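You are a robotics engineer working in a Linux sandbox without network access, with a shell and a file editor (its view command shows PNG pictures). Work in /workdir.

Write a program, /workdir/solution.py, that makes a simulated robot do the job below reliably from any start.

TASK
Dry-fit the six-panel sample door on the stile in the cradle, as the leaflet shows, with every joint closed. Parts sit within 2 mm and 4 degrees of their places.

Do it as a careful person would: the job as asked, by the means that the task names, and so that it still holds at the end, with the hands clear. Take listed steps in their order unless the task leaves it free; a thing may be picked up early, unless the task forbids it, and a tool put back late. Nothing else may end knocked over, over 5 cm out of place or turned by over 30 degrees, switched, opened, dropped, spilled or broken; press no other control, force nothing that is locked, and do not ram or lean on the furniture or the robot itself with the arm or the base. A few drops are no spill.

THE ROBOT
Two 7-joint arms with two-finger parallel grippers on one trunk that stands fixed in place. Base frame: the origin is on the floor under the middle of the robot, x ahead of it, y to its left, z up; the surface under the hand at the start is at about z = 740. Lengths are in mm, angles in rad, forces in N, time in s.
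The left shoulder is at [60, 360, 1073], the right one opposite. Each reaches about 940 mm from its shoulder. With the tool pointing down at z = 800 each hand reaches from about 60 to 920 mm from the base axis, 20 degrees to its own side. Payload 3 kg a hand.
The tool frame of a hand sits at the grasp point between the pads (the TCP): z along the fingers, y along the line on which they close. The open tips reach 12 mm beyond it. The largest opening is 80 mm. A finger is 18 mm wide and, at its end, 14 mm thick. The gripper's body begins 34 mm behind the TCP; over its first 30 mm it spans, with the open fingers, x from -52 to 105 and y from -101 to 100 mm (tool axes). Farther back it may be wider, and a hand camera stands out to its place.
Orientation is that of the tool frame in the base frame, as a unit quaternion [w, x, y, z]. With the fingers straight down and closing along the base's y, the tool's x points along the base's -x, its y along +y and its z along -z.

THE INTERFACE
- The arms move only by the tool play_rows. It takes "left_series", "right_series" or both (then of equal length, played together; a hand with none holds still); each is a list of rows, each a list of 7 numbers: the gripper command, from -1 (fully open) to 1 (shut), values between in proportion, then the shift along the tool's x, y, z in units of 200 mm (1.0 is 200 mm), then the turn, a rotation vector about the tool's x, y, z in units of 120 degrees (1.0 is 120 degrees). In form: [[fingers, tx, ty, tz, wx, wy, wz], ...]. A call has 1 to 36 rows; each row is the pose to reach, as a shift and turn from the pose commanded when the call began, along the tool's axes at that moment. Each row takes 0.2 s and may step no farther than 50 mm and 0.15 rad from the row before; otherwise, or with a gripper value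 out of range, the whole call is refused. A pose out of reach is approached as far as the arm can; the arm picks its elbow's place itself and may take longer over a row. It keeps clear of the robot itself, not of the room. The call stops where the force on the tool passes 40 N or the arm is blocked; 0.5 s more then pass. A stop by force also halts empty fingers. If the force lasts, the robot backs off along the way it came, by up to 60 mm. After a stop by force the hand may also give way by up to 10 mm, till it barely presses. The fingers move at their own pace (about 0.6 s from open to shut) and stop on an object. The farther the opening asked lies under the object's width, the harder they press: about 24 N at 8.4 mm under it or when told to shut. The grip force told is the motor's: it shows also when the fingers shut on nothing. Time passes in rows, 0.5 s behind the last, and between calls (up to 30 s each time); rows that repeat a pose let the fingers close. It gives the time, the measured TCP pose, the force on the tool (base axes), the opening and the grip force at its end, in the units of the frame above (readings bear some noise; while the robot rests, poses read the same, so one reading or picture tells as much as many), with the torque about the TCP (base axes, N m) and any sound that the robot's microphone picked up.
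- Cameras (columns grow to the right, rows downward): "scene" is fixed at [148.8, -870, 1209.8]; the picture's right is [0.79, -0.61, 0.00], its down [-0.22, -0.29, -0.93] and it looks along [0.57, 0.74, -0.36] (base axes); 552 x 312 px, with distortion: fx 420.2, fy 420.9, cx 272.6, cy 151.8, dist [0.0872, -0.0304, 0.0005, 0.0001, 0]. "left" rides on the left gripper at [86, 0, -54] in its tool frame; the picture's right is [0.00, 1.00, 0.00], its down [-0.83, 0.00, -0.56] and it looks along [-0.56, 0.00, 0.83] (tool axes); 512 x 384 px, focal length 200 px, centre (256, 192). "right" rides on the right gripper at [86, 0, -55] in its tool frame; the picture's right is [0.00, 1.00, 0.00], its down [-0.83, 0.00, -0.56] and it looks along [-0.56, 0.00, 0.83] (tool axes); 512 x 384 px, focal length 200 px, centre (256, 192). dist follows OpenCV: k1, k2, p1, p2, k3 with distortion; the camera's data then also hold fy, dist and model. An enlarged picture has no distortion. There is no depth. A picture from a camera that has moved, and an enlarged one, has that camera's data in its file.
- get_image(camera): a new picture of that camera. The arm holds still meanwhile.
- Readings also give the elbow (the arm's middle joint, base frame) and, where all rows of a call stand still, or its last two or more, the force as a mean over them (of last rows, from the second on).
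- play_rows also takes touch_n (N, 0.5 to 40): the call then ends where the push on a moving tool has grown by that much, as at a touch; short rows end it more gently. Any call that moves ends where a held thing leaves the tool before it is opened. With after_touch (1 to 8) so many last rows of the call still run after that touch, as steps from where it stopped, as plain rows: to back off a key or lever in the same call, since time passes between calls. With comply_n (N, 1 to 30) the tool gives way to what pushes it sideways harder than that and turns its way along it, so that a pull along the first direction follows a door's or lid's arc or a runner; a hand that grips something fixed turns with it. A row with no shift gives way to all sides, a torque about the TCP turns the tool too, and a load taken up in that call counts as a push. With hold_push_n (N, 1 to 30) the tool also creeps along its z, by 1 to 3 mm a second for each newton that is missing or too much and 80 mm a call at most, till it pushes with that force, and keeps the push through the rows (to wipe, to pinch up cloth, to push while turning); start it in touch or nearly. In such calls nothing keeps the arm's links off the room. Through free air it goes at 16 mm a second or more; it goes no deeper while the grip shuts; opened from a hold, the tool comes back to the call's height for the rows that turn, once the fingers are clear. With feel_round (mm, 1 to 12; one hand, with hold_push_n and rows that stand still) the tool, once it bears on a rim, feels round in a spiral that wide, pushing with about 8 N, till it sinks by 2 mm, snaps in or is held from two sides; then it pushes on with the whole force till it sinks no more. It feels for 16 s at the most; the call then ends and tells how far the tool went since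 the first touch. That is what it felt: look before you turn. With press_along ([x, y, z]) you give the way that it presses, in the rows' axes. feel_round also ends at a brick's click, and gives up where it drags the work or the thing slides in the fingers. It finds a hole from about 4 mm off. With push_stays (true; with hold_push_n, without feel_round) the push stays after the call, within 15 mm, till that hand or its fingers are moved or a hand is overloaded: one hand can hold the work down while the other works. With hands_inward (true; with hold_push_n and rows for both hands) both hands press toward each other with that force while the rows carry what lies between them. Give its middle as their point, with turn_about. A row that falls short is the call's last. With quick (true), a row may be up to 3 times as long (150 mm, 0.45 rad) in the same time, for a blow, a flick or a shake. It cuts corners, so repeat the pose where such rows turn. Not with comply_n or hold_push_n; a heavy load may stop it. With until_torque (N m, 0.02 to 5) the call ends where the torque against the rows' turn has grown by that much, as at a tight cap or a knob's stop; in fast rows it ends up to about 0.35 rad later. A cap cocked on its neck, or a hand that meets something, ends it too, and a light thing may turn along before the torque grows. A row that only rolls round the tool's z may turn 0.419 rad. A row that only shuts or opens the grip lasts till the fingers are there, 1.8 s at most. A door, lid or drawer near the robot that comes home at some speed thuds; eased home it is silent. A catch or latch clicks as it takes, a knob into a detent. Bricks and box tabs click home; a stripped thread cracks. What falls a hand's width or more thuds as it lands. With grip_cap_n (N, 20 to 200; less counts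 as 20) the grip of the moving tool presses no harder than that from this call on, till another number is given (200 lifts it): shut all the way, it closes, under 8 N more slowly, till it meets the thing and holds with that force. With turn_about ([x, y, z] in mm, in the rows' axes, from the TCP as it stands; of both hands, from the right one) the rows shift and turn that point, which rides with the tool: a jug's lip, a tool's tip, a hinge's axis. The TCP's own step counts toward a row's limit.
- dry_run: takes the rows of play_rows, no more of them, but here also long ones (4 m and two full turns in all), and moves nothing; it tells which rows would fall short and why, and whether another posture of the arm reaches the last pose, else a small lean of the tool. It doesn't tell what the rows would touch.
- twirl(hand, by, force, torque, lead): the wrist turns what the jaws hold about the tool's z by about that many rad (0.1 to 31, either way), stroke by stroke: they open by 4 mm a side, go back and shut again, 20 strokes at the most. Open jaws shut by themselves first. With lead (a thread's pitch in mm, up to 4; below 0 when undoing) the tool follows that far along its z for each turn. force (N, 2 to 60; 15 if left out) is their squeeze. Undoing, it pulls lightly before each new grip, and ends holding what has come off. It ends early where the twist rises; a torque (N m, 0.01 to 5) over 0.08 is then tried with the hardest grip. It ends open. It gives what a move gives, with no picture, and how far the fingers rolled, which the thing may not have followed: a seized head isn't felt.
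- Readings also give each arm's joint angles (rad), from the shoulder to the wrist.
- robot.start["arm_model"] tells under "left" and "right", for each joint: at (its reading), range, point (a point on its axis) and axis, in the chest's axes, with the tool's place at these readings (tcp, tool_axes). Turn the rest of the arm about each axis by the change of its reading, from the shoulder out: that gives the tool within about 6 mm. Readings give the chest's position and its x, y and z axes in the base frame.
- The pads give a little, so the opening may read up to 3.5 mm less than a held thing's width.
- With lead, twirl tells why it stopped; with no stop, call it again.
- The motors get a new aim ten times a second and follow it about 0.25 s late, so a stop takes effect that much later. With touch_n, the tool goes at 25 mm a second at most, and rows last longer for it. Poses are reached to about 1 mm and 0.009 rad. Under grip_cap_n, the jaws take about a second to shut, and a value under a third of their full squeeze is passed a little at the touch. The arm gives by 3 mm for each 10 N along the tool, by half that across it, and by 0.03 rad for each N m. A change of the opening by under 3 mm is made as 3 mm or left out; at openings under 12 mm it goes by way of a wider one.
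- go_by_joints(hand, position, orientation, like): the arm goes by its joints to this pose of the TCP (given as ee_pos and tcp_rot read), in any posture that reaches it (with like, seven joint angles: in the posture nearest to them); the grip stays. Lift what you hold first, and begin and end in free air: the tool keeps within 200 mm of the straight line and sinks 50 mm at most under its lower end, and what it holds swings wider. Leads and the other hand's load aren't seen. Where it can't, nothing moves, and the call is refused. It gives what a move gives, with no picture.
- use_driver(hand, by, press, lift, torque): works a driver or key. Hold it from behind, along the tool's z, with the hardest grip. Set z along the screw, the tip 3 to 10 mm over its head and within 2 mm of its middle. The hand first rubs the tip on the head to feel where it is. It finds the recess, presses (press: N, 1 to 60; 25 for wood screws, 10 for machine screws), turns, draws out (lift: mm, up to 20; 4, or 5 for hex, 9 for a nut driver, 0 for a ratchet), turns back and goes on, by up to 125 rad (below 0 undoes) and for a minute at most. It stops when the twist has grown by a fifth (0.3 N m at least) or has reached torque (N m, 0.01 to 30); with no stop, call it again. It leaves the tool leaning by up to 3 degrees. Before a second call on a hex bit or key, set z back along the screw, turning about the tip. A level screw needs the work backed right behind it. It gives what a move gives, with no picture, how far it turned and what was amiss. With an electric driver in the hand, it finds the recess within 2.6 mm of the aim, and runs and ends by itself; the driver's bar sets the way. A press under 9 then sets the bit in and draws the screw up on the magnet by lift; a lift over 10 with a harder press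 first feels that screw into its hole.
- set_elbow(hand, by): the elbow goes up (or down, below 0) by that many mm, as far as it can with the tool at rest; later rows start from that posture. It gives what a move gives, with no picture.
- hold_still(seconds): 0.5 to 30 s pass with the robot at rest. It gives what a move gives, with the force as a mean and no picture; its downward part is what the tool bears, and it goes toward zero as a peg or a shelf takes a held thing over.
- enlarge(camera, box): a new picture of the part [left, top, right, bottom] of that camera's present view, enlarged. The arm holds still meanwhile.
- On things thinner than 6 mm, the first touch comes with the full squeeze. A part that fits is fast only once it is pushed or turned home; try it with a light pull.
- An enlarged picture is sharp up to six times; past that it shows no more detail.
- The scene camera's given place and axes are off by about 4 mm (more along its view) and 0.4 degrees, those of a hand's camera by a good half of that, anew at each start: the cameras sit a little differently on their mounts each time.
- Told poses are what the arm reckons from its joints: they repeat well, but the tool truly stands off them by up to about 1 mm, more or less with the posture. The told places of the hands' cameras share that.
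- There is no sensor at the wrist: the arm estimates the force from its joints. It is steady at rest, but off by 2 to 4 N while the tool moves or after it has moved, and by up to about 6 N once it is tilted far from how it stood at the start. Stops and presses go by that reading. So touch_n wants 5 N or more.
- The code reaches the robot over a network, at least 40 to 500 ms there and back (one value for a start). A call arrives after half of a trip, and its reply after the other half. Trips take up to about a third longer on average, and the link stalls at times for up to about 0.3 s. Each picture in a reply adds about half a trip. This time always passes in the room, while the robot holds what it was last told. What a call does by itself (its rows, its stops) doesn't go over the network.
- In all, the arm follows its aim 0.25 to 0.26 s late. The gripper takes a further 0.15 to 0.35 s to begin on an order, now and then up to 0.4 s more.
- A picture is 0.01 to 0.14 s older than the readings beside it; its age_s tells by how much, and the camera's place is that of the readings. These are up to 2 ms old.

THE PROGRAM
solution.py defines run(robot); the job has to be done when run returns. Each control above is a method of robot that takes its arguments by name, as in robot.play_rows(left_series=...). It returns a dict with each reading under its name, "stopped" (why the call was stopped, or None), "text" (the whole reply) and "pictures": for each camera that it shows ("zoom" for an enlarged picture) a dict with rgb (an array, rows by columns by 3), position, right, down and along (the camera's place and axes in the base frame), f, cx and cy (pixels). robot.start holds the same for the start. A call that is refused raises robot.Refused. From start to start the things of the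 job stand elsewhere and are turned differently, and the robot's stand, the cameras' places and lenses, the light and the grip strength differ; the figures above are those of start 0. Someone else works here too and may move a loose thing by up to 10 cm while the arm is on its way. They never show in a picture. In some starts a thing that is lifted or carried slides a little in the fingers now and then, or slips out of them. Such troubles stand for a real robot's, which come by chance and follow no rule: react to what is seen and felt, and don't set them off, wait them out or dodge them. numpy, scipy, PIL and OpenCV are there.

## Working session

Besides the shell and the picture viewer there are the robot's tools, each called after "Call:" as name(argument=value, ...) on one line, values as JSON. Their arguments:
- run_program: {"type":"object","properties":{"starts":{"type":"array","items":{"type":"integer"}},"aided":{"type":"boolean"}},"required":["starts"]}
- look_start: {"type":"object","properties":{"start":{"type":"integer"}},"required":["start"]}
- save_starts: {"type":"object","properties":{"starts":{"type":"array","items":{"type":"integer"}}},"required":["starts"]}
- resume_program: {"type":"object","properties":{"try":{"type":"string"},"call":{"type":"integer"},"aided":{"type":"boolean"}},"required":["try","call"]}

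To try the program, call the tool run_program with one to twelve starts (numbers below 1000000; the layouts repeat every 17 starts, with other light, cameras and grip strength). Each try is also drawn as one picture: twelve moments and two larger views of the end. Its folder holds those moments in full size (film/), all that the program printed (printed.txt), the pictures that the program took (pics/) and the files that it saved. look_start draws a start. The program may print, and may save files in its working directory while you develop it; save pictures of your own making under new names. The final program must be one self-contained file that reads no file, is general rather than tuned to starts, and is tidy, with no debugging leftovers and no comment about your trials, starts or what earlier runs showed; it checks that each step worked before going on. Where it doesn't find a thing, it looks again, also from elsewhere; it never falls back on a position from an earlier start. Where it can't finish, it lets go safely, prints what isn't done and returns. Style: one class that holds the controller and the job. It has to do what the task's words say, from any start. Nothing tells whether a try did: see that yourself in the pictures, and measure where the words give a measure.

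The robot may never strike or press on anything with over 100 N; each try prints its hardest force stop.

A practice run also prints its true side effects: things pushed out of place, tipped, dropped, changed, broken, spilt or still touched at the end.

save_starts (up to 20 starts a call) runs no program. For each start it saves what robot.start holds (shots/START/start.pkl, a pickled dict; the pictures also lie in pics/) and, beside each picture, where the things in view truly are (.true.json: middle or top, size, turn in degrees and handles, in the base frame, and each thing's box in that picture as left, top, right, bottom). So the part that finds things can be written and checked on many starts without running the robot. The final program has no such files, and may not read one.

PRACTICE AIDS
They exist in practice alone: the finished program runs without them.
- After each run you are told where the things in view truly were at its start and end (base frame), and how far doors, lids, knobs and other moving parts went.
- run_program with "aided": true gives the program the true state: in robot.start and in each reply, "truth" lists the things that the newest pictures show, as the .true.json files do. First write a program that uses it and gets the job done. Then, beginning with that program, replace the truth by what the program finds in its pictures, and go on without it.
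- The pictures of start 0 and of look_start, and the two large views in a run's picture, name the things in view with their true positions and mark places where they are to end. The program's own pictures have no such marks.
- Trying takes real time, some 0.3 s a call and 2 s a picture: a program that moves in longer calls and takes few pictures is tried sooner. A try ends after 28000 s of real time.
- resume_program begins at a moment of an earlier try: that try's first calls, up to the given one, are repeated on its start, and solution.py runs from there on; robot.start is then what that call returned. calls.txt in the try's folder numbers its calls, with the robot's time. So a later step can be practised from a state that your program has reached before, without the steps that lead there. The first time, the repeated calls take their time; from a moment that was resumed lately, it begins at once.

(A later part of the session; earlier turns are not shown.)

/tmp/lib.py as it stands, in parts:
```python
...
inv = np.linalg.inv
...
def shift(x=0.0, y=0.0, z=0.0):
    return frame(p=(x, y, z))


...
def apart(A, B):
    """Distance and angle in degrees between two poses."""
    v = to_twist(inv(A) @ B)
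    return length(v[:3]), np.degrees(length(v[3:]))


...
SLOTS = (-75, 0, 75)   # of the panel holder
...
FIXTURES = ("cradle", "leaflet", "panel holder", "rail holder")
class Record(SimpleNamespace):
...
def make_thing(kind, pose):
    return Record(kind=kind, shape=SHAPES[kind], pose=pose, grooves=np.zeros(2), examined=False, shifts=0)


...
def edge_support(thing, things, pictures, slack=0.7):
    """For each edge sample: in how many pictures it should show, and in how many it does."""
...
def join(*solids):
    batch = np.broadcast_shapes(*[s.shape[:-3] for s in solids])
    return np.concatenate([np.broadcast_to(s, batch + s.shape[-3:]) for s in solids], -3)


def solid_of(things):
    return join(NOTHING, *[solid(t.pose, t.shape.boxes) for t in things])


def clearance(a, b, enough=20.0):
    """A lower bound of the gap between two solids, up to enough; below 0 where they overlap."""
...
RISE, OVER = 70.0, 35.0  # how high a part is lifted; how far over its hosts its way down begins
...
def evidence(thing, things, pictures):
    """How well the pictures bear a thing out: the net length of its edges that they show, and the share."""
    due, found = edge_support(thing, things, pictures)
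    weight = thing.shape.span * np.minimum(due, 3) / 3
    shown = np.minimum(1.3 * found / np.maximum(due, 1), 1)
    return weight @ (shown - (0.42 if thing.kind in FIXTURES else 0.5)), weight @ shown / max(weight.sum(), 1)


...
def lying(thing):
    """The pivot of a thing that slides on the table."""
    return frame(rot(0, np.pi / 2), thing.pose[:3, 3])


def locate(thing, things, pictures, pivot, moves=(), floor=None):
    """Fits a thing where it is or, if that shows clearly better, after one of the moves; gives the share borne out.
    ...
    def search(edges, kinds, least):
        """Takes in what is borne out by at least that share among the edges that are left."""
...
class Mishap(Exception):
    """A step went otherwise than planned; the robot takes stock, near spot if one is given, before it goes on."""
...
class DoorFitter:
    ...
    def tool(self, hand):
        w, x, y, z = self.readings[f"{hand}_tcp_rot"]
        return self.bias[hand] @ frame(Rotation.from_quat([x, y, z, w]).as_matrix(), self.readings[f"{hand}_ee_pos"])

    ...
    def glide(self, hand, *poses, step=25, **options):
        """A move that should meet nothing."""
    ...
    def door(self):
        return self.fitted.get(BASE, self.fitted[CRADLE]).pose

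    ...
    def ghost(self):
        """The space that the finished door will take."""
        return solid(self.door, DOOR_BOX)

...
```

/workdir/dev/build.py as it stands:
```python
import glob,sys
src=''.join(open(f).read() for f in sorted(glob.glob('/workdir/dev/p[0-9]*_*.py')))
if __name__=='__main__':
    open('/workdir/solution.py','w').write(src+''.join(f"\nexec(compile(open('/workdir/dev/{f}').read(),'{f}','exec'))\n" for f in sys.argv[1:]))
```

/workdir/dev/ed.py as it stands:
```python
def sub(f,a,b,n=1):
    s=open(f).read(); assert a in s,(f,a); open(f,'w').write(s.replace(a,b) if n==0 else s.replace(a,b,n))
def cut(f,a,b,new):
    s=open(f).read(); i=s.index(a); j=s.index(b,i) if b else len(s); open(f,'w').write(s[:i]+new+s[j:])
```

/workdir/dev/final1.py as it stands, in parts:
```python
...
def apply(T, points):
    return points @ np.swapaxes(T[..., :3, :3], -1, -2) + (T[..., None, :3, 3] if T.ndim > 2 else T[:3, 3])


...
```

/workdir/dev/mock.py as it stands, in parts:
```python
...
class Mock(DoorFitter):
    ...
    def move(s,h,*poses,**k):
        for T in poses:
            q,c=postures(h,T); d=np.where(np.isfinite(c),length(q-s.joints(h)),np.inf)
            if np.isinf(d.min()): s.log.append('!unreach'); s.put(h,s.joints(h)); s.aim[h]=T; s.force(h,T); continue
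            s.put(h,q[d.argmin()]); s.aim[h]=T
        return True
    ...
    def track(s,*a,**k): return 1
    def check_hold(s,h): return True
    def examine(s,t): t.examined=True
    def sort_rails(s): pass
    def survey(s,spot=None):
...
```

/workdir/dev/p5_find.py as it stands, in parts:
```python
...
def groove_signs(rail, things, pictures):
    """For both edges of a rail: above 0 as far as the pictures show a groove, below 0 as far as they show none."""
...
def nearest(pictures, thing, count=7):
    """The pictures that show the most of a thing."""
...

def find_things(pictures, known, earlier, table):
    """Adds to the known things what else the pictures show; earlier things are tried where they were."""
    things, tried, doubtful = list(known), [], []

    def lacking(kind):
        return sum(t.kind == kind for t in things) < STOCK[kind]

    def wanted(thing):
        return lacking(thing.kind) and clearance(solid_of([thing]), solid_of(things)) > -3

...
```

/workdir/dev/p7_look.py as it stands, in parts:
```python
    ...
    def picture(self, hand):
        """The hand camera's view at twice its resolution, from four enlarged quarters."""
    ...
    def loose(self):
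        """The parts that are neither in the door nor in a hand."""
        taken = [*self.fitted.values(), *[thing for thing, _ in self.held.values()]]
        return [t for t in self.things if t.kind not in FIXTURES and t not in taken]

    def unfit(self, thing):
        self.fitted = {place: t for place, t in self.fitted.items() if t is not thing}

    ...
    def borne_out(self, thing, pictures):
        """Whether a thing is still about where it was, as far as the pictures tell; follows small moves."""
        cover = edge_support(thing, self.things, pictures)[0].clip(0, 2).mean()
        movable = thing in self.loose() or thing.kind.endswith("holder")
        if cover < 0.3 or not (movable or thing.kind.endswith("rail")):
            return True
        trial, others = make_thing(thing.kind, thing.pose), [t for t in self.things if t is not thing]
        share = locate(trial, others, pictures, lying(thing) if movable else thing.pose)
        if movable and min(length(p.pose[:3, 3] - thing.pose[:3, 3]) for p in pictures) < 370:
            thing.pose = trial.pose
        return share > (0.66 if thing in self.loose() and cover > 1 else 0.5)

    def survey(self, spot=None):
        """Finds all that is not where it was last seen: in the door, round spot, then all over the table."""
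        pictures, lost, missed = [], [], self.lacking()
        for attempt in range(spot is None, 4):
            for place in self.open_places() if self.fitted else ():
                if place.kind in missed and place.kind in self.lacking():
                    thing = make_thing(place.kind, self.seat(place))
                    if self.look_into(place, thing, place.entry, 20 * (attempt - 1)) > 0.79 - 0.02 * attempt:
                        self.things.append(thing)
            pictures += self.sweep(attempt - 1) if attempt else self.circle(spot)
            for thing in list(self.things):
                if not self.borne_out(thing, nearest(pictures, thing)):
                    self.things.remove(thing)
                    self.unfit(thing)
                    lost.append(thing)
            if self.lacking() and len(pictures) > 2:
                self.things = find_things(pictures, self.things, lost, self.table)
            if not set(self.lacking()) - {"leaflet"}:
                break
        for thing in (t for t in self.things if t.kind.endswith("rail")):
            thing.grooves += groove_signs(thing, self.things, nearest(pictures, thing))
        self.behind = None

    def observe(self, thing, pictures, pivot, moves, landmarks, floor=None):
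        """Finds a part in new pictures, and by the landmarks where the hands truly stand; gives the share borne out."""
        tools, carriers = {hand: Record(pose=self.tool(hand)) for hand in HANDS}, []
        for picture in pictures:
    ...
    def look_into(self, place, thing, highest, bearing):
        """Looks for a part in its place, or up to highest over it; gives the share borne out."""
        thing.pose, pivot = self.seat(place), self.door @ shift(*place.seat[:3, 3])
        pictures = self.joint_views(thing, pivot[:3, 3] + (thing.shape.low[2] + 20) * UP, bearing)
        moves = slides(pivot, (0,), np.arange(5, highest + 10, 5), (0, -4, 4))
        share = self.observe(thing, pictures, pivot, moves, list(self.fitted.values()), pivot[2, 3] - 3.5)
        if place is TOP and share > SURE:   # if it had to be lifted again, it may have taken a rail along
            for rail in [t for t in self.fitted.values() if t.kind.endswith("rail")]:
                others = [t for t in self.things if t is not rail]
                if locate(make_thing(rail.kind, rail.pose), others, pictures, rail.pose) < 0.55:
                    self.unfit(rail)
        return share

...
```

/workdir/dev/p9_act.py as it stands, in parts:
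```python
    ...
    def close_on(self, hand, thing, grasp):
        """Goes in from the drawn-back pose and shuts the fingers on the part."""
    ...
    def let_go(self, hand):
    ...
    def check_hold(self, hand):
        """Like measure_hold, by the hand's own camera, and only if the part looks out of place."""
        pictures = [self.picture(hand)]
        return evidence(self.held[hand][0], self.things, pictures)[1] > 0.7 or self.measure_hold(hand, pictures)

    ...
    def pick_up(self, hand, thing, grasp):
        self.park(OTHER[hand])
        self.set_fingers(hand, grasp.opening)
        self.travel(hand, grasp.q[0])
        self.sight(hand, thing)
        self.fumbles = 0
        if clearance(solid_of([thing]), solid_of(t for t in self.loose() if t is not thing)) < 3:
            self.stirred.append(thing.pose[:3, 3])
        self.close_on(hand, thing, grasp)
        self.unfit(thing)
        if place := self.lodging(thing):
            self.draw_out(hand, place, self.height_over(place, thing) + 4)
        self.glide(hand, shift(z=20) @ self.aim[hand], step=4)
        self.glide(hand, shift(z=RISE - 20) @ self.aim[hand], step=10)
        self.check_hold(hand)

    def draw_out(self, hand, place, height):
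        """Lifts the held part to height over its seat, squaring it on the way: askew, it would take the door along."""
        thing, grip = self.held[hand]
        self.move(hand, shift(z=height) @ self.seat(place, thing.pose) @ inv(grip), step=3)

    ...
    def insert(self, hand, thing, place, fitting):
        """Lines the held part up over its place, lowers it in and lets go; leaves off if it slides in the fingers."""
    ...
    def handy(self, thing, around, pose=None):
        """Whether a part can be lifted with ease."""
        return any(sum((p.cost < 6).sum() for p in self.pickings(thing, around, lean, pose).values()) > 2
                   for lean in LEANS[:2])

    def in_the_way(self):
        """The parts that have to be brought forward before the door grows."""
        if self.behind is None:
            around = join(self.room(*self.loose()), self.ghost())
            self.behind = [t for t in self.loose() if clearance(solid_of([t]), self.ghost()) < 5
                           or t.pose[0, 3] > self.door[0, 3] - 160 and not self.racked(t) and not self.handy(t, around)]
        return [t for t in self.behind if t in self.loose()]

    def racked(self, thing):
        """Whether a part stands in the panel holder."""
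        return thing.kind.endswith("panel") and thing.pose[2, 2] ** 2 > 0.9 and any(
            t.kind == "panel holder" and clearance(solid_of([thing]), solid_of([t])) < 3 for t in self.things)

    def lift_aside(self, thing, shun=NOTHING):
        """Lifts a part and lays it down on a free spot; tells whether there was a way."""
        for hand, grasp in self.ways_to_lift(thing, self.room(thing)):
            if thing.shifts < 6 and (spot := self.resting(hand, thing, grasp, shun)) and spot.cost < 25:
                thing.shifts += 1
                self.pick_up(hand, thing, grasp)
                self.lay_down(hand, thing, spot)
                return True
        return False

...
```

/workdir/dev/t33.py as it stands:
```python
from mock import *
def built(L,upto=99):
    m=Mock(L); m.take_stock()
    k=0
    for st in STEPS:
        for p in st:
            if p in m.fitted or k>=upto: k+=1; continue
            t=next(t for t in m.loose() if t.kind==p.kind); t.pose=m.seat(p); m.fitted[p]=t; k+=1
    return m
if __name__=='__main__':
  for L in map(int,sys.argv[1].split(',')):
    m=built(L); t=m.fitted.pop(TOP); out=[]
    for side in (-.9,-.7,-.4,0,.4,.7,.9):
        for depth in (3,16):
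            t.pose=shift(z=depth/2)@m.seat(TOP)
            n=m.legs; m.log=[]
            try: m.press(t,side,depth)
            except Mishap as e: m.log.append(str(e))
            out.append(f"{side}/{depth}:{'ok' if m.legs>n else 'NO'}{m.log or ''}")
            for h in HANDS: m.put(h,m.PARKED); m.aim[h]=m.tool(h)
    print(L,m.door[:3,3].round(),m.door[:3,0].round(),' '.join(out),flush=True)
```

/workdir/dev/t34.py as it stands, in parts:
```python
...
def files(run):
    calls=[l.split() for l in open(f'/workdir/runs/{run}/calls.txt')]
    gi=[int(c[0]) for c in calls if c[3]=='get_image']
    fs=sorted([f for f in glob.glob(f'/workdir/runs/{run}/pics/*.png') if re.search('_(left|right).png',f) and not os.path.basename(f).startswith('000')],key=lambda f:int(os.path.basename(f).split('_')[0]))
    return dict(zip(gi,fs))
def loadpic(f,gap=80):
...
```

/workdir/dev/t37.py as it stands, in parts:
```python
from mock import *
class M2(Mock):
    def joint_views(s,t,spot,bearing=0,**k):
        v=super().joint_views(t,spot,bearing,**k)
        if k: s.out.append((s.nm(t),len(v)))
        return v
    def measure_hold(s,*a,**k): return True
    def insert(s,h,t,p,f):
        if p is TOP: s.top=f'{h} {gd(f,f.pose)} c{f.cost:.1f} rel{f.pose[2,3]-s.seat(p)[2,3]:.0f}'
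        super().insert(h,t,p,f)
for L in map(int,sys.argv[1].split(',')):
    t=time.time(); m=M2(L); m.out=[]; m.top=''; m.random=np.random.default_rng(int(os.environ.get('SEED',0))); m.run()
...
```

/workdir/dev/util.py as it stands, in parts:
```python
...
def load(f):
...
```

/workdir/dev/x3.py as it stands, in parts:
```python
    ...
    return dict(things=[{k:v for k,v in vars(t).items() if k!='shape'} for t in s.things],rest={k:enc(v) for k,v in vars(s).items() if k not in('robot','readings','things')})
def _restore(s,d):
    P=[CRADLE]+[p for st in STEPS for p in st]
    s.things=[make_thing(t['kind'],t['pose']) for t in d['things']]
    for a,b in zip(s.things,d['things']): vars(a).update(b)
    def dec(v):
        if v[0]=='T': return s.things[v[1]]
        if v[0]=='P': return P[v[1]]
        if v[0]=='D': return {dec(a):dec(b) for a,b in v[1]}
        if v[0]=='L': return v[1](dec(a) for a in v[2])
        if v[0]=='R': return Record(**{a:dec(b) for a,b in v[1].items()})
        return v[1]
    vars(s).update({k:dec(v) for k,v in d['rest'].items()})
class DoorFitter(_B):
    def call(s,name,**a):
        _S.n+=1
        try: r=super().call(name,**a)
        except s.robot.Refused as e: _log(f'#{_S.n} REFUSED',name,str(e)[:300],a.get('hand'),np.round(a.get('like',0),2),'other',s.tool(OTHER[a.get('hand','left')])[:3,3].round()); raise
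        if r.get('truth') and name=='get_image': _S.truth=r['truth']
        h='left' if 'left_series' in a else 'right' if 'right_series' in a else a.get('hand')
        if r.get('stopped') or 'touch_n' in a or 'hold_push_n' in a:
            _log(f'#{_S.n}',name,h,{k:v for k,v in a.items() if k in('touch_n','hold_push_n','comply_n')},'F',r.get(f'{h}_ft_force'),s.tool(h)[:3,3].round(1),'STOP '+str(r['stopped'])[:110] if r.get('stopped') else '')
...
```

```bash
cd /workdir/dev; cat > t43.py <<'E'
from t34 import *
import pickle,io,contextlib
X={}; exec(open('x3.py').read().split('def _restore')[1].split('class DoorFitter')[0].join(['def _restore','']),globals())
out=[]
for run in sys.argv[1:]:
    L=open(f'/workdir/runs/{run}/log.txt').read().split('\n'); M=files(run)
    calls=[(i,int(l.split()[2])) for i,l in enumerate(L) if l.startswith('== call')]
    for (i,a),(j,b) in zip(calls,calls[1:]):
        blk='\n'.join(L[i:j])
        g=re.search(r'PICK_UP (\w+) (med|long|short)P.*\n see.*, 77[89]\.0\]',blk)
        if not g or 'MISHAP' in blk: continue
        m=Mock(0); _restore(m,pickle.load(open(glob.glob(f'/workdir/runs/{run}/st/at_{b}_*')[0],'rb')))
        hand=g.group(1); n=max(k for k in M if k<=b and M[k].endswith(hand+'.png'))
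        p=loadpic(M[n],13); p.pose=p.tool@m.mount[hand]
        H=[t for t in m.things if t.kind=='panel holder']
        if not H: continue
        h=H[0]; cover=edge_support(h,m.things,[p])[0].mean()
        e=evidence(h,m.things,[p])[1]
        sh=locate(make_thing(h.kind,h.pose),[t for t in m.things if t is not h],[p],lying(h))
        print(run,n,f'cover {cover:.2f} plain {e:.2f} located {sh:.2f}',flush=True)
E
export OMP_NUM_THREADS=1; timeout 500 python3 t43.py 031_start108 031_start102 031_start103 031_start106 031_start107 $(cd ../runs; ls -d 026_* 025_* 024_*) > /tmp/o.txt 2>&1; wc -l /tmp/o.txt; sort -k8 -n /tmp/o.txt | head -14; echo; sort -k4 -n /tmp/o.txt | head -8
```

```text
5 /tmp/o.txt
               ~~~~^^^^^^^^^
    X={}; exec(open('x3.py').read().split('def _restore')[1].split('class DoorFitter')[0].join(['def _restore','']),globals())
  File "/workdir/dev/t43.py", line 3, in <module>
FileNotFoundError: [Errno 2] No such file or directory: 'x3.py'
Traceback (most recent call last):

               ~~~~^^^^^^^^^
    X={}; exec(open('x3.py').read().split('def _restore')[1].split('class DoorFitter')[0].join(['def _restore','']),globals())
FileNotFoundError: [Errno 2] No such file or directory: 'x3.py'
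Traceback (most recent call last):
  File "/workdir/dev/t43.py", line 3, in <module>
```

```bash
cd /workdir/dev; sed -i "s#open('x3.py')#open('/workdir/dev/x3.py')#" t43.py; export OMP_NUM_THREADS=1; timeout 500 python3 t43.py 031_start108 031_start102 031_start103 031_start106 031_start107 $(cd ../runs; ls -d 026_* 025_* 024_*) > /tmp/o.txt 2>&1; wc -l /tmp/o.txt; sort -k8 -n /tmp/o.txt | head -14; echo; sort -k4 -n /tmp/o.txt | head -8; tail -3 /tmp/o.txt; grep -n "def panel_shape" -A14 p2_shapes.py; grep -n "^SLOTS" p*.py
```

```text
31 /tmp/o.txt
                       ~~~^^^^^^^^^^^^^^^^^^^^^^^^^^^^^^^^^^^^^^^^^^^^^^^^^^^^^
    hand=g.group(1); n=max(k for k in M if k<=b and M[k].endswith(hand+'.png'))
  File "/workdir/dev/t43.py", line 13, in <module>
031_start107 2006 cover 0.00 plain 0.00 located 0.00
Traceback (most recent call last):
ValueError: max() iterable argument is empty
031_start108 800 cover 0.58 plain 0.10 located 0.17
031_start108 674 cover 0.28 plain 0.30 located 0.84
031_start107 1127 cover 0.28 plain 0.42 located 0.85
031_start102 1643 cover 0.56 plain 0.40 located 0.86
031_start107 1282 cover 0.37 plain 0.58 located 0.86
031_start103 1611 cover 0.27 plain 0.58 located 0.87
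031_start102 1407 cover 0.45 plain 0.38 located 0.89
031_start107 1403 cover 0.46 plain 0.30 located 0.89

                       ~~~^^^^^^^^^^^^^^^^^^^^^^^^^^^^^^^^^^^^^^^^^^^^^^^^^^^^^
    hand=g.group(1); n=max(k for k in M if k<=b and M[k].endswith(hand+'.png'))
031_start107 2006 cover 0.00 plain 0.00 located 0.00
Traceback (most recent call last):
ValueError: max() iterable argument is empty
031_start103 729 cover 0.22 plain 0.89 located 0.91
031_start102 2176 cover 0.25 plain 0.31 located 0.91
031_start106 1722 cover 0.25 plain 0.79 located 0.98
    hand=g.group(1); n=max(k for k in M if k<=b and M[k].endswith(hand+'.png'))
                       ~~~^^^^^^^^^^^^^^^^^^^^^^^^^^^^^^^^^^^^^^^^^^^^^^^^^^^^^
ValueError: max() iterable argument is empty
89:def panel_shape(bay):
90-    half = bay / 2 + 4.9
91-    slab = np.r_[block(half, 3, 29), block(half - 1.5, 1.5, 30.5)]
92-    field = np.r_[block(half - 7, 3, 23.5), block(half - 15.7, 7, 14.6)]
93-    return make_shape([slab, field], [slab, block(half - 13, 7, 17)], (0, 1, 2), twins=[turn(1, 90)] * (half < 35))
94-
95-
96-def cradle_shape():
97-    jaws = [b for side in both_sides(block((110, 169.8), (11.5, 31.7), (-16, 3.6)), 0) for b in both_sides(side, 1)]
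98-    stops = both_sides(block((211.4, 224.6), 19.7, (-16, 1.6)), 0)
99-    return make_shape([block(224.8, 35.5, (-28, -16))] + jaws + stops, flips=(2,))
100-
101-
102-def panel_holder_shape():
103-    walls = [wall + (0, y, 0) for y in SLOTS for wall in both_sides(block(110, (7.4, 15.4), (-6, 14)), 1)]
p2_shapes.py:7:SLOTS = (-75, 0, 75)   # of the panel holder
```

```bash
cd /workdir/dev; python3 - <<'E'
import sys; sys.path.insert(0,'/workdir/dev')
from ed import *
sub('p5_find.py','''def find_things(pictures, known, earlier, table):
''','''def square_in_slot(panel, holder):
    """Takes a panel to stand square in its slot, as it must; gripped askew, it would take the holder along."""
    along = (inv(holder.pose) @ panel.pose)[0, 3]
    for y, flip in itertools.product(SLOTS, panel.shape.flips):
        pose = holder.pose @ shift(along, y, panel.shape.high[2] - 6) @ flip
        if np.less(apart(pose, panel.pose), (5, 10)).all():
            panel.pose = pose


def find_things(pictures, known, earlier, table):
''')
sub('p7_look.py','''            thing.grooves += groove_signs(thing, self.things, nearest(pictures, thing))
        self.behind = None
''','''            thing.grooves += groove_signs(thing, self.things, nearest(pictures, thing))
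        for thing in self.loose():
            if holder := self.holder_of(thing):
                square_in_slot(thing, holder)
        self.behind = None
''')
cut('p9_act.py','    def racked(self, thing):','    def lift_aside','')
sub('p9_act.py','self.racked(t)','self.holder_of(t)',0)
sub('p7_look.py','''    def unfit(self, thing):
''','''    def holder_of(self, thing):
        """The holder that a panel stands in, or None."""
        upright = thing.kind.endswith("panel") and thing.pose[2, 2] ** 2 > 0.9
        return next((t for t in self.things if upright and t.kind == "panel holder"
                     and clearance(solid_of([thing]), solid_of([t])) < 3), None)

    def unfit(self, thing):
''')
sub('p7_look.py','''    def survey(self, spot=None):
''','''    def gone(self, thing, pictures):
        """Whether a thing that should not have moved is missing from pictures that would show it."""
        trial, others = make_thing(thing.kind, thing.pose), [t for t in self.things if t is not thing]
        return edge_support(thing, self.things, pictures)[0].mean() > 0.15 and locate(
            trial, others, pictures, thing.pose) < (0.4 if thing.kind in FIXTURES else 0.55)

    def survey(self, spot=None):
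''')
cut('p7_look.py','            for rail in [t for t in self.fitted.values() if t.kind.endswith("rail")]:','        return share\n\n    def sort_rails','''            for rail in [t for t in self.fitted.values() if t.kind.endswith("rail") and self.gone(t, pictures)]:
                self.unfit(rail)
''')
sub('p9_act.py','''        self.close_on(hand, thing, grasp)
        self.unfit(thing)
''','''        holder = self.holder_of(thing)
        self.close_on(hand, thing, grasp)
        self.unfit(thing)
''')
sub('p9_act.py','''        self.glide(hand, shift(z=RISE - 20) @ self.aim[hand], step=10)
        self.check_hold(hand)
''','''        self.glide(hand, shift(z=RISE - 20) @ self.aim[hand], step=10)
        if holder and self.gone(holder, [self.picture(hand)]):
            self.move(hand, shift(z=-RISE) @ self.aim[hand], step=3, touch_n=10)
            self.let_go(hand)
            raise Mishap(f"the {thing.kind} took its holder along", holder.pose[:3, 3])
        self.check_hold(hand)
''')
sub('mock.py',"    def check_hold(s,h): return True\n","    def check_hold(s,h): return True\n    def gone(s,*a): return False\n")
sub('t43.py',"[p],lying(h))","[p],h.pose)")
sub('t43.py',"hand=g.group(1); n=max(k for k in M if k<=b and M[k].endswith(hand+'.png'))","hand=g.group(1); n=max((k for k in M if k<=b and M[k].endswith(hand+'.png')),default=None)\n        if n is None: continue")
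E
python3 - <<'E'
import sys; sys.path.insert(0,'/workdir/dev')
import build
open('/tmp/plain.py','w').write(build.src)
print([l for l in build.src.split('\n') if len(l)>120])
E
export OMP_NUM_THREADS=1; timeout 500 python3 t43.py 031_start108 031_start102 031_start103 031_start106 031_start107 > /tmp/o.txt 2>&1; wc -l /tmp/o.txt; sort -k8 -n /tmp/o.txt | head -8; grep -n "see shortP" -B2 ../runs/031_start107/log.txt | sed -n 20,50p | cut -c1-200
```

```text
['                           or t.pose[0, 3] > self.door[0, 3] - 160 and not self.holder_of(t) and not self.handy(t, around)]']
26 /tmp/o.txt
031_start107 2006 cover 0.00 plain 0.00 located 0.00
031_start108 800 cover 0.58 plain 0.10 located 0.18
031_start107 1127 cover 0.28 plain 0.42 located 0.81
031_start107 1282 cover 0.37 plain 0.58 located 0.85
031_start108 674 cover 0.28 plain 0.30 located 0.85
031_start102 2339 cover 0.48 plain 0.23 located 0.86
031_start106 887 cover 0.26 plain 0.73 located 0.86
031_start102 1643 cover 0.56 plain 0.40 located 0.87
263-PICK_UP right shortP ax1 at[ 9.  0. 11.] z[-0.3  0.4 -0.9] c0.7 lean0
264: see shortP (704.9 -211.6 778.1|-58.9 -0.1 -0.3) [true [704.0, -210.0, 779.0] y-59.0 t0] d 5.5/0.5 cam 1.3 sh0.91 ov111 0s
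--
268-lacking [] panel holder[ 679 -313  753] cradle[820 100 767] rail holder[680 445 754] stile[548 372 756] stile[821 100 767] leaflet[1097 -243  876] bottomR[821 271 846] topR[820 -84 846] longM[821 
269-PICK_UP right shortP ax1 at[ 9.  0. 11.] z[-0.3  0.4 -0.9] c0.7 lean0
270: see shortP (706.1 -213.0 778.4|-59.1 -0.0 -0.3) [true [704.0, -210.0, 779.0] y-59.0 t0 ERR] d 3.3/0.5 cam 0.9 sh0.86 ov112 0s
--
274-INSERT right shortP ax1 at[ 9.  0. 11.] z[ 0.   0.5 -0.9] c1.0 rel24
275- #2016 play_rows right {'touch_n': 9} F [-2.4, -2.6, -1.4] [820.2 -57.6 978.3] 
276: see shortP (820.1 -44.6 964.0|-89.6 0.2 -1.0) [true [820.0, -44.0, 965.0] y-90.0 t1] d 2.6/1.3 cam 0.9 1.9 sh0.94 ov113,114 0s
277: see shortP (820.1 -46.4 964.4|-90.6 0.1 -0.1) [true [820.0, -46.0, 965.0] y-91.0 t0] d 1.5/0.7 cam 0.5 2.1 sh0.92 ov115,116 0s
278- #2053 play_rows right {'touch_n': 9} F [-2.9, -1.9, 1.2] [819.5 -61.5 956.8] 
279: see shortP (819.5 -46.5 942.6|-90.3 -0.3 -0.5) [true [819.0, -46.0, 944.0] y-90.0 t0] d 1.8/0.4 cam 0.7 2.0 sh0.96 ov117,118 0s
--
281- LET_GO right gap13.1 grip44 F[-3.2, -2.0, 1.6]
282- SEAT_HOME shortP from 24.4
283:  see shortP (820.1 -45.8 882.6|-90.2 0.2 0.2) [true [820.0, -46.0, 884.0] y-90.0 t0] d 0.7/0.3 cam 1.5 sh0.85 ov119 1s
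```

```bash
cd /workdir/dev; python3 - <<'E'
import sys; sys.path.insert(0,'/workdir/dev')
from ed import *
sub('p9_act.py','''            self.behind = [t for t in self.loose() if clearance(solid_of([t]), self.ghost()) < 5
                           or t.pose[0, 3] > self.door[0, 3] - 160 and not self.holder_of(t) and not self.handy(t, around)]
''','''            self.behind = [t for t in self.loose() if clearance(solid_of([t]), self.ghost()) < 5 or (
                t.pose[0, 3] > self.door[0, 3] - 160 and not self.holder_of(t) and not self.handy(t, around))]
''')
E
free -m
cat > t44.py <<'E'
from t34 import *
import pickle
exec(open('/workdir/dev/x3.py').read().split('def _restore')[1].split('class DoorFitter')[0].join(['def _restore','']),globals())
for run in sys.argv[1:]:
    f=sorted(glob.glob(f'/workdir/runs/{run}/st/at_*'),key=lambda f:int(f.split('at_')[1].split('_')[0]))[1]
    m=Mock(0); _restore(m,pickle.load(open(f,'rb'))); o=[]
    for t in m.loose():
        if h:=m.holder_of(t):
            b=t.pose; square_in_slot(t,h); o.append('%.1f/%.1f'%apart(b,t.pose) if b is not t.pose else 'NO')
    print(run,o)
E
export OMP_NUM_THREADS=1; python3 t44.py $(cd ../runs; ls -d 031_* 026_* 025_* 024_*); python3 t37.py 1
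```

```text
               total        used        free      shared  buff/cache   available
Mem:            3984         415        3212          13         652        3568
Swap:              0           0           0
024_start77 ['0.4/0.2', '0.8/0.3', '0.5/0.3', '1.0/0.4', '0.5/0.4', '0.8/0.4']
024_start78 ['0.9/0.2', '0.8/0.1', '0.3/0.7', '1.0/0.1', '0.2/0.6', '0.4/1.0']
024_start79 ['0.8/0.3', '0.6/0.2', '1.0/0.2', '0.5/0.3', '1.0/0.2', '1.2/0.4']
024_start82 ['0.5/0.1', '0.5/0.1', '0.5/0.2', '0.4/0.2', '0.4/0.2', '0.3/0.3']
024_start84 ['0.7/0.3', '0.5/0.4', '0.1/0.3', '0.1/0.2', '0.8/0.1', '1.0/0.5']
025_start68 ['0.9/0.1', '0.7/0.2', '0.7/0.2', '1.2/0.1', '0.6/0.3', '0.8/0.1']
025_start74 ['1.2/0.3', '1.1/0.1', '0.9/0.2', '1.2/0.4', '0.8/0.1', '1.2/0.2']
025_start75 ['0.9/0.1', '0.5/0.2', '0.8/0.1', '0.7/0.2', '0.7/0.2', '0.5/0.1']
025_start76 ['0.7/0.2', '0.5/0.1', '0.2/0.4', '0.9/0.1', '0.5/0.2', '0.6/0.4']
025_start80 ['0.9/0.1', '0.2/0.1', '0.8/0.2', '0.6/0.2', '0.7/0.5', '0.8/0.1']
026_start81 ['1.0/0.5', '1.2/0.2', '0.8/0.3', '1.1/0.3', '1.0/0.2', '1.2/1.4']
026_start83 ['0.5/0.1', '0.5/0.5', '0.6/0.2', '0.5/0.1', '0.4/0.2', '0.7/0.9']
026_start86 ['1.1/0.2', '0.8/0.2', '0.5/0.3', '1.0/0.2', '0.7/0.2', '0.6/0.2']
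026_start90 ['1.0/0.1', '0.9/0.2', '1.0/0.3', '1.2/0.3', '0.8/0.2', '1.1/0.2']
026_start91 ['1.5/0.4', '1.0/0.4', '1.3/0.2', '1.1/0.5', '1.2/0.1', '1.4/0.1']
031_start102 ['1.0/0.2', '0.5/0.4', '0.8/0.2', '0.6/0.3', '0.9/0.4', '0.7/0.1']
031_start103 ['1.0/0.2', '0.6/0.1', '0.8/0.1', '0.9/0.2', '0.7/0.2', '0.8/0.1']
031_start106 ['0.7/0.1', '0.8/0.2', '0.8/0.1', '0.8/0.2', '0.8/0.1', '0.7/0.1']
031_start107 ['0.1/0.1', '0.3/0.2', '1.0/0.2', '0.1/0.2', '0.5/0.3', '0.5/0.1']
031_start108 ['0.4/0.4', '1.0/0.2', '1.5/4.6', '0.7/0.3', '1.0/0.2', '1.2/0.4']
L1 34s left=[] noview ['topR', 'friezeR', 'lockR', 'longP'] stile views [2, 2, 2] top left ax1 at[-30.   0.  -8.] z[-0.  -0.3 -1. ] c0.5 rel0 []
```

```bash
cd /workdir/dev; python3 - <<'E'
import sys; sys.path.insert(0,'/workdir/dev')
from ed import *
sub('p5_find.py','''    along = (inv(holder.pose) @ panel.pose)[0, 3]
    for y, flip in itertools.product(SLOTS, panel.shape.flips):
        pose = holder.pose @ shift(along, y, panel.shape.high[2] - 6) @ flip
''','''    x, _, z = apply(inv(holder.pose), panel.pose[:3, 3])
    for y, flip in itertools.product(SLOTS, panel.shape.flips):
        pose = holder.pose @ shift(x, y, z) @ flip
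''')
E
export OMP_NUM_THREADS=1; python3 t44.py 031_start108 026_start91 024_start78; cd ..; python3 dev/build.py; cp solution.py dev/final2.py; awk 'length>120' solution.py; python3 -m pyflakes solution.py 2>&1 | head; grep -n -E "open\(|exec\(|truth|pickle" solution.py; diff dev/final1.py dev/final2.py | head -220; md5sum solution.py
```

```text
031_start108 ['0.1/0.4', '0.0/0.2', '1.5/4.6', '0.0/0.3', '0.1/0.2', '0.1/0.4']
026_start91 ['0.1/0.4', '0.1/0.4', '0.0/0.2', '0.1/0.5', '0.3/0.1', '0.0/0.1']
024_start78 ['0.1/0.2', '0.1/0.1', '0.2/0.7', '0.1/0.1', '0.1/0.6', '0.4/1.0']
python3.13: No module named pyflakes
277a278,279
> NUDGES = [shift(x, y) @ turn(2, 0.3 * x)   # where a part is aimed, against its place, at each attempt to put it in
>           for x, y in ((0, 0), (0, 0), (0, 1.1), (0, -1.1), (1.1, 0), (-1.1, 0))]
938a941,949
> def square_in_slot(panel, holder):
>     """Takes a panel to stand square in its slot, as it must; gripped askew, it would take the holder along."""
>     x, _, z = apply(inv(holder.pose), panel.pose[:3, 3])
>     for y, flip in itertools.product(SLOTS, panel.shape.flips):
>         pose = holder.pose @ shift(x, y, z) @ flip
>         if np.less(apart(pose, panel.pose), (5, 10)).all():
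>             panel.pose = pose
> 
> 
1296c1307
<     def view_towards(self, target, bearing, slope, distance, points=None, **options):
---
>     def view_towards(self, target, bearing, slope, distance, points=None, wide=False, **options):
1298c1309,1310
<         tries = np.array(list(itertools.product((0, -25, 25, -50, 50), (0, 20), (0, 60))))
---
>         tries = np.array(list(itertools.product((0, -25, 25, -50, 50, -70, 70), (0, 20, 40), (0, 60, 130))))
>         tries = tries if wide else tries[(abs(tries) <= (50, 20, 60)).all(1)]
1336a1349,1354
>     def holder_of(self, thing):
>         """The holder that a panel stands in, or None."""
>         upright = thing.kind.endswith("panel") and thing.pose[2, 2] ** 2 > 0.9
>         return next((t for t in self.things if upright and t.kind == "panel holder"
>                      and clearance(solid_of([thing]), solid_of([t])) < 3), None)
> 
1354a1373,1378
>     def gone(self, thing, pictures):
>         """Whether a thing that should not have moved is missing from pictures that would show it."""
>         trial, others = make_thing(thing.kind, thing.pose), [t for t in self.things if t is not thing]
>         return edge_support(thing, self.things, pictures)[0].mean() > 0.15 and locate(
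>             trial, others, pictures, thing.pose) < (0.4 if thing.kind in FIXTURES else 0.55)
> 
1375a1400,1402
>         for thing in self.loose():
>             if holder := self.holder_of(thing):
>                 square_in_slot(thing, holder)
1422c1449
<     def joint_views(self, thing, spot, bearing=0, avoid=()):
---
>     def joint_views(self, thing, spot, bearing=0, **options):
1426c1453
<             target, bearing, 20, 190, target + block(3, min(thing.shape.high[0], 60), 15), avoid=avoid)]
---
>             target, bearing, 20, 190, target + block(3, min(thing.shape.high[0], 60), 15), **options)]
1433c1460,1464
<         return self.observe(thing, pictures, pivot, moves, list(self.fitted.values()), pivot[2, 3] - 3.5)
---
>         share = self.observe(thing, pictures, pivot, moves, list(self.fitted.values()), pivot[2, 3] - 3.5)
>         if place is TOP and share > SURE:   # if it had to be lifted again, it may have taken a rail along
>             for rail in [t for t in self.fitted.values() if t.kind.endswith("rail") and self.gone(t, pictures)]:
>                 self.unfit(rail)
>         return share
1470,1471c1501,1504
<     def seat(self, place):
<         return self.door @ place.seat
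---
>     def seat(self, place, like=None):
>         """The pose of a part in its place; with like, whichever way round is nearest to that pose."""
>         seats = [self.door @ place.seat @ flip for flip in SHAPES[place.kind].flips]
>         return seats[0] if like is None else min(seats, key=lambda seat: apart(seat, like)[1])
1502c1535
<             grasps = pick_from(grasps, (grasps.width < 31) & leans_back)
---
>             grasps = pick_from(grasps, (grasps.width < 31) & leans_back & (not self.lodging(thing)))
1734a1768
>         holder = self.holder_of(thing)
1736a1771,1772
>         if place := self.lodging(thing):
>             self.draw_out(hand, place, self.height_over(place, thing) + 4)
1738a1775,1778
>         if holder and self.gone(holder, [self.picture(hand)]):
>             self.move(hand, shift(z=-RISE) @ self.aim[hand], step=3, touch_n=10)
>             self.let_go(hand)
>             raise Mishap(f"the {thing.kind} took its holder along", holder.pose[:3, 3])
1740a1781,1785
>     def draw_out(self, hand, place, height):
>         """Lifts the held part to height over its seat, squaring it on the way: askew, it would take the door along."""
>         thing, grip = self.held[hand]
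>         self.move(hand, shift(z=height) @ self.seat(place, thing.pose) @ inv(grip), step=3)
> 
1816c1861
<         flip = min(thing.shape.flips, key=lambda f: apart(self.seat(place) @ f, fitting.pose)[1])
---
>         flip = inv(self.seat(place)) @ self.seat(place, fitting.pose)
1820,1821c1865,1866
<         def tool_at(height, nudge=(0, 0)):
<             return shift(z=height) @ self.seat(place) @ shift(*nudge) @ flip @ inv(self.held[hand][1])
---
>         def tool_at(height, attempt=0):
>             return shift(z=height) @ self.seat(place) @ NUDGES[attempt] @ flip @ inv(self.held[hand][1])
1826,1827c1871,1876
<         def line_up(gate, nudge):
<             spot = self.seat(place)[:3, 3] + (gate + thing.shape.low[2] + 8) * UP
---
>         def look(attempt):
>             spot = self.seat(place)[:3, 3] + (height() + thing.shape.low[2] + 8) * UP
>             pictures = self.joint_views(thing, spot, avoid=swept, wide=attempt > 0 or place is TOP)
>             return self.measure_hold(hand, pictures + [self.picture(hand)], list(self.fitted.values()))
> 
>         def line_up(gate, attempt):
1830,1831c1879
<                 pictures = self.joint_views(thing, spot, avoid=swept) + [self.picture(hand)]
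<                 if not self.measure_hold(hand, pictures, list(self.fitted.values())):
---
>                 if not look(attempt):
1835c1883
<                 self.settle(hand, tool_at(gate, nudge), 0.15)
---
>                 self.settle(hand, tool_at(gate, attempt), 0.15)
1840c1888,1898
<         def lower(nudge):
---
>         def sink(goal):
>             self.move(hand, shift(z=goal - height()) @ self.aim[hand], step=2, touch_n=9)
>             return height() < max(goal, place.releases[-1]) + 2.5
> 
>         def takes_tenons(attempt):
>             """An end of the top stile that rests on a tenon is hardly felt, so it is looked for."""
>             sunk = sink(place.entry - DEPTH)
>             look(attempt)
>             return sunk and (self.height_over(place, thing) or np.inf) < place.entry - 2
> 
>         def lower(attempt):
1843c1901
<                 if not line_up(gate, nudge):
---
>                 if not line_up(gate, attempt):
1849,1851c1907,1909
<                 goal = gates[-1] if gate != gates[-1] else release - 2 * (release < 1)
<                 self.move(hand, shift(z=goal - gate) @ self.aim[hand], step=2, touch_n=9)
<                 if height() > max(goal, place.releases[-1]) + 2.5:
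---
>                 if place is TOP and not takes_tenons(attempt):
>                     return False
>                 if not sink(gates[-1] if gate != gates[-1] else release - 2 * (release < 1)):
1861,1862c1919,1920
<             views = self.joint_views(thing, thing.pose[:3, 3], avoid=swept) + [self.picture(hand)]
<             if not self.measure_hold(hand, views):
---
>             views = self.joint_views(thing, thing.pose[:3, 3], avoid=swept, wide=True)
>             if not self.measure_hold(hand, views + [self.picture(hand)]):
1864,1865c1922,1923
<         for nudge in ((0, 0), (0, 0), (0, 0.8), (0, -0.8), (0.8, 0), (-0.8, 0)):
<             outcome, reached = lower(nudge), height()
---
>         for attempt in range(len(NUDGES)):
>             outcome, reached = lower(attempt), height()
1869d1926
<             self.move(hand, shift(z=gates[0] + (20 if outcome is None else 6) - reached) @ self.aim[hand], step=5)
1870a1928
>                 self.move(hand, shift(z=gates[0] + 20 - reached) @ self.aim[hand], step=5)
1871a1930
>             self.draw_out(hand, place, gates[0] + 6)
1888c1947,1948
<                 self.press(thing, -np.clip(lopsided / 2, -0.7, 0.7), max(proud[-1], 0))
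---
>                 side = -np.clip(lopsided / 2, -0.7, 0.7)
>                 self.press(place, thing, side, max(error[2] - side * lopsided, 0))
1891,1895c1951,1956
<     def press(self, thing, side, depth):
<         """Presses a part down by depth with the shut fingertips, at that share of the way to its end."""
<         top = apply(frame(self.door[:3, :3], thing.pose[:3, 3]), thing.shape.high * (side, 0, 1))
<         tips = fingertip_poses(top, self.door[:3, 0], (0, -25, 25, -45, 45, -65, 65, -85, 85), (0, -20, 20, -40, 40))
<         paths = np.stack([shift(z=15) @ tips @ shift(z=-30), shift(z=8) @ tips, shift(z=-depth) @ tips], 1)
---
>     def press(self, place, thing, side, proud):
>         """Presses a part home with the shut fingertips, at that share of the way to its end, where it stands proud."""
>         seat = frame(self.door[:3, :3], np.r_[thing.pose[:2, 3], self.seat(place)[2, 3]])
>         tips = fingertip_poses(apply(seat, thing.shape.high * (side, 0, 1)), self.door[:3, 0],
>                                (0, -25, 25, -45, 45, -65, 65, -85, 85), (0, -20, 20, -40, 40))
>         paths = np.stack([shift(z=proud + 15) @ tips @ shift(z=-30), shift(z=proud + 8) @ tips, tips], 1)
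1905c1966
<             if BASE not in self.fitted:   # an end that rides on the cradle's stop has to slip off it
---
>             if place is BASE:   # an end that rides on the cradle's stop has to slip off it
1922,1927c1983,1987
<         """How high a part stands over its seat if it is on its way in, else None."""
<         for flip in thing.shape.flips:
<             error = to_twist(inv(self.seat(place) @ flip) @ thing.pose)
<             height = thing.pose[2, 3] - self.seat(place)[2, 3]
<             if length(error[:2]) < 5 and length(error[3:]) < 0.15 and -3 < height < place.entry:
<                 return height
---
>         """How high the higher end of a part stands over its seat if it is on its way in, else None."""
>         seat, corners = self.seat(place, thing.pose), thing.shape.corners
>         error, heights = to_twist(inv(seat) @ thing.pose), (apply(thing.pose, corners) - apply(seat, corners))[:, 2]
>         if length(error[:2]) < 5 and length(error[3:]) < 0.15 and -3 < heights.mean() < place.entry:
>             return heights.max()
1929a1990,1994
>     def lodging(self, thing):
>         """The place that a part stands in, wholly or part way, or None."""
>         return next((place for step in STEPS for place in step
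>                      if place.kind == thing.kind and self.height_over(place, thing) is not None), None)
> 
1948,1949c2013,2014
<             self.behind = [t for t in self.loose() if clearance(solid_of([t]), self.ghost()) < 5
<                            or t.pose[0, 3] > self.door[0, 3] - 160 and not self.racked(t) and not self.handy(t, around)]
---
>             self.behind = [t for t in self.loose() if clearance(solid_of([t]), self.ghost()) < 5 or (
>                 t.pose[0, 3] > self.door[0, 3] - 160 and not self.holder_of(t) and not self.handy(t, around))]
1952,1956d2016
<     def racked(self, thing):
<         """Whether a part stands in the panel holder."""
<         return thing.kind.endswith("panel") and thing.pose[2, 2] ** 2 > 0.9 and any(
<             t.kind == "panel holder" and clearance(solid_of([thing]), solid_of([t])) < 3 for t in self.things)
< 
1998c2058
<         others = [t for t in self.loose() if t is not thing and not self.racked(t)]
---
>         others = [t for t in self.loose() if t is not thing and not self.holder_of(t)]
2055a2116,2117
>         if TOP not in self.open_places() and TOP in map(self.lodging, self.things):
>             return False   # nothing can go in under the top stile
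3c2953a748fc0775a5538c06b9ed4f31  solution.py
```

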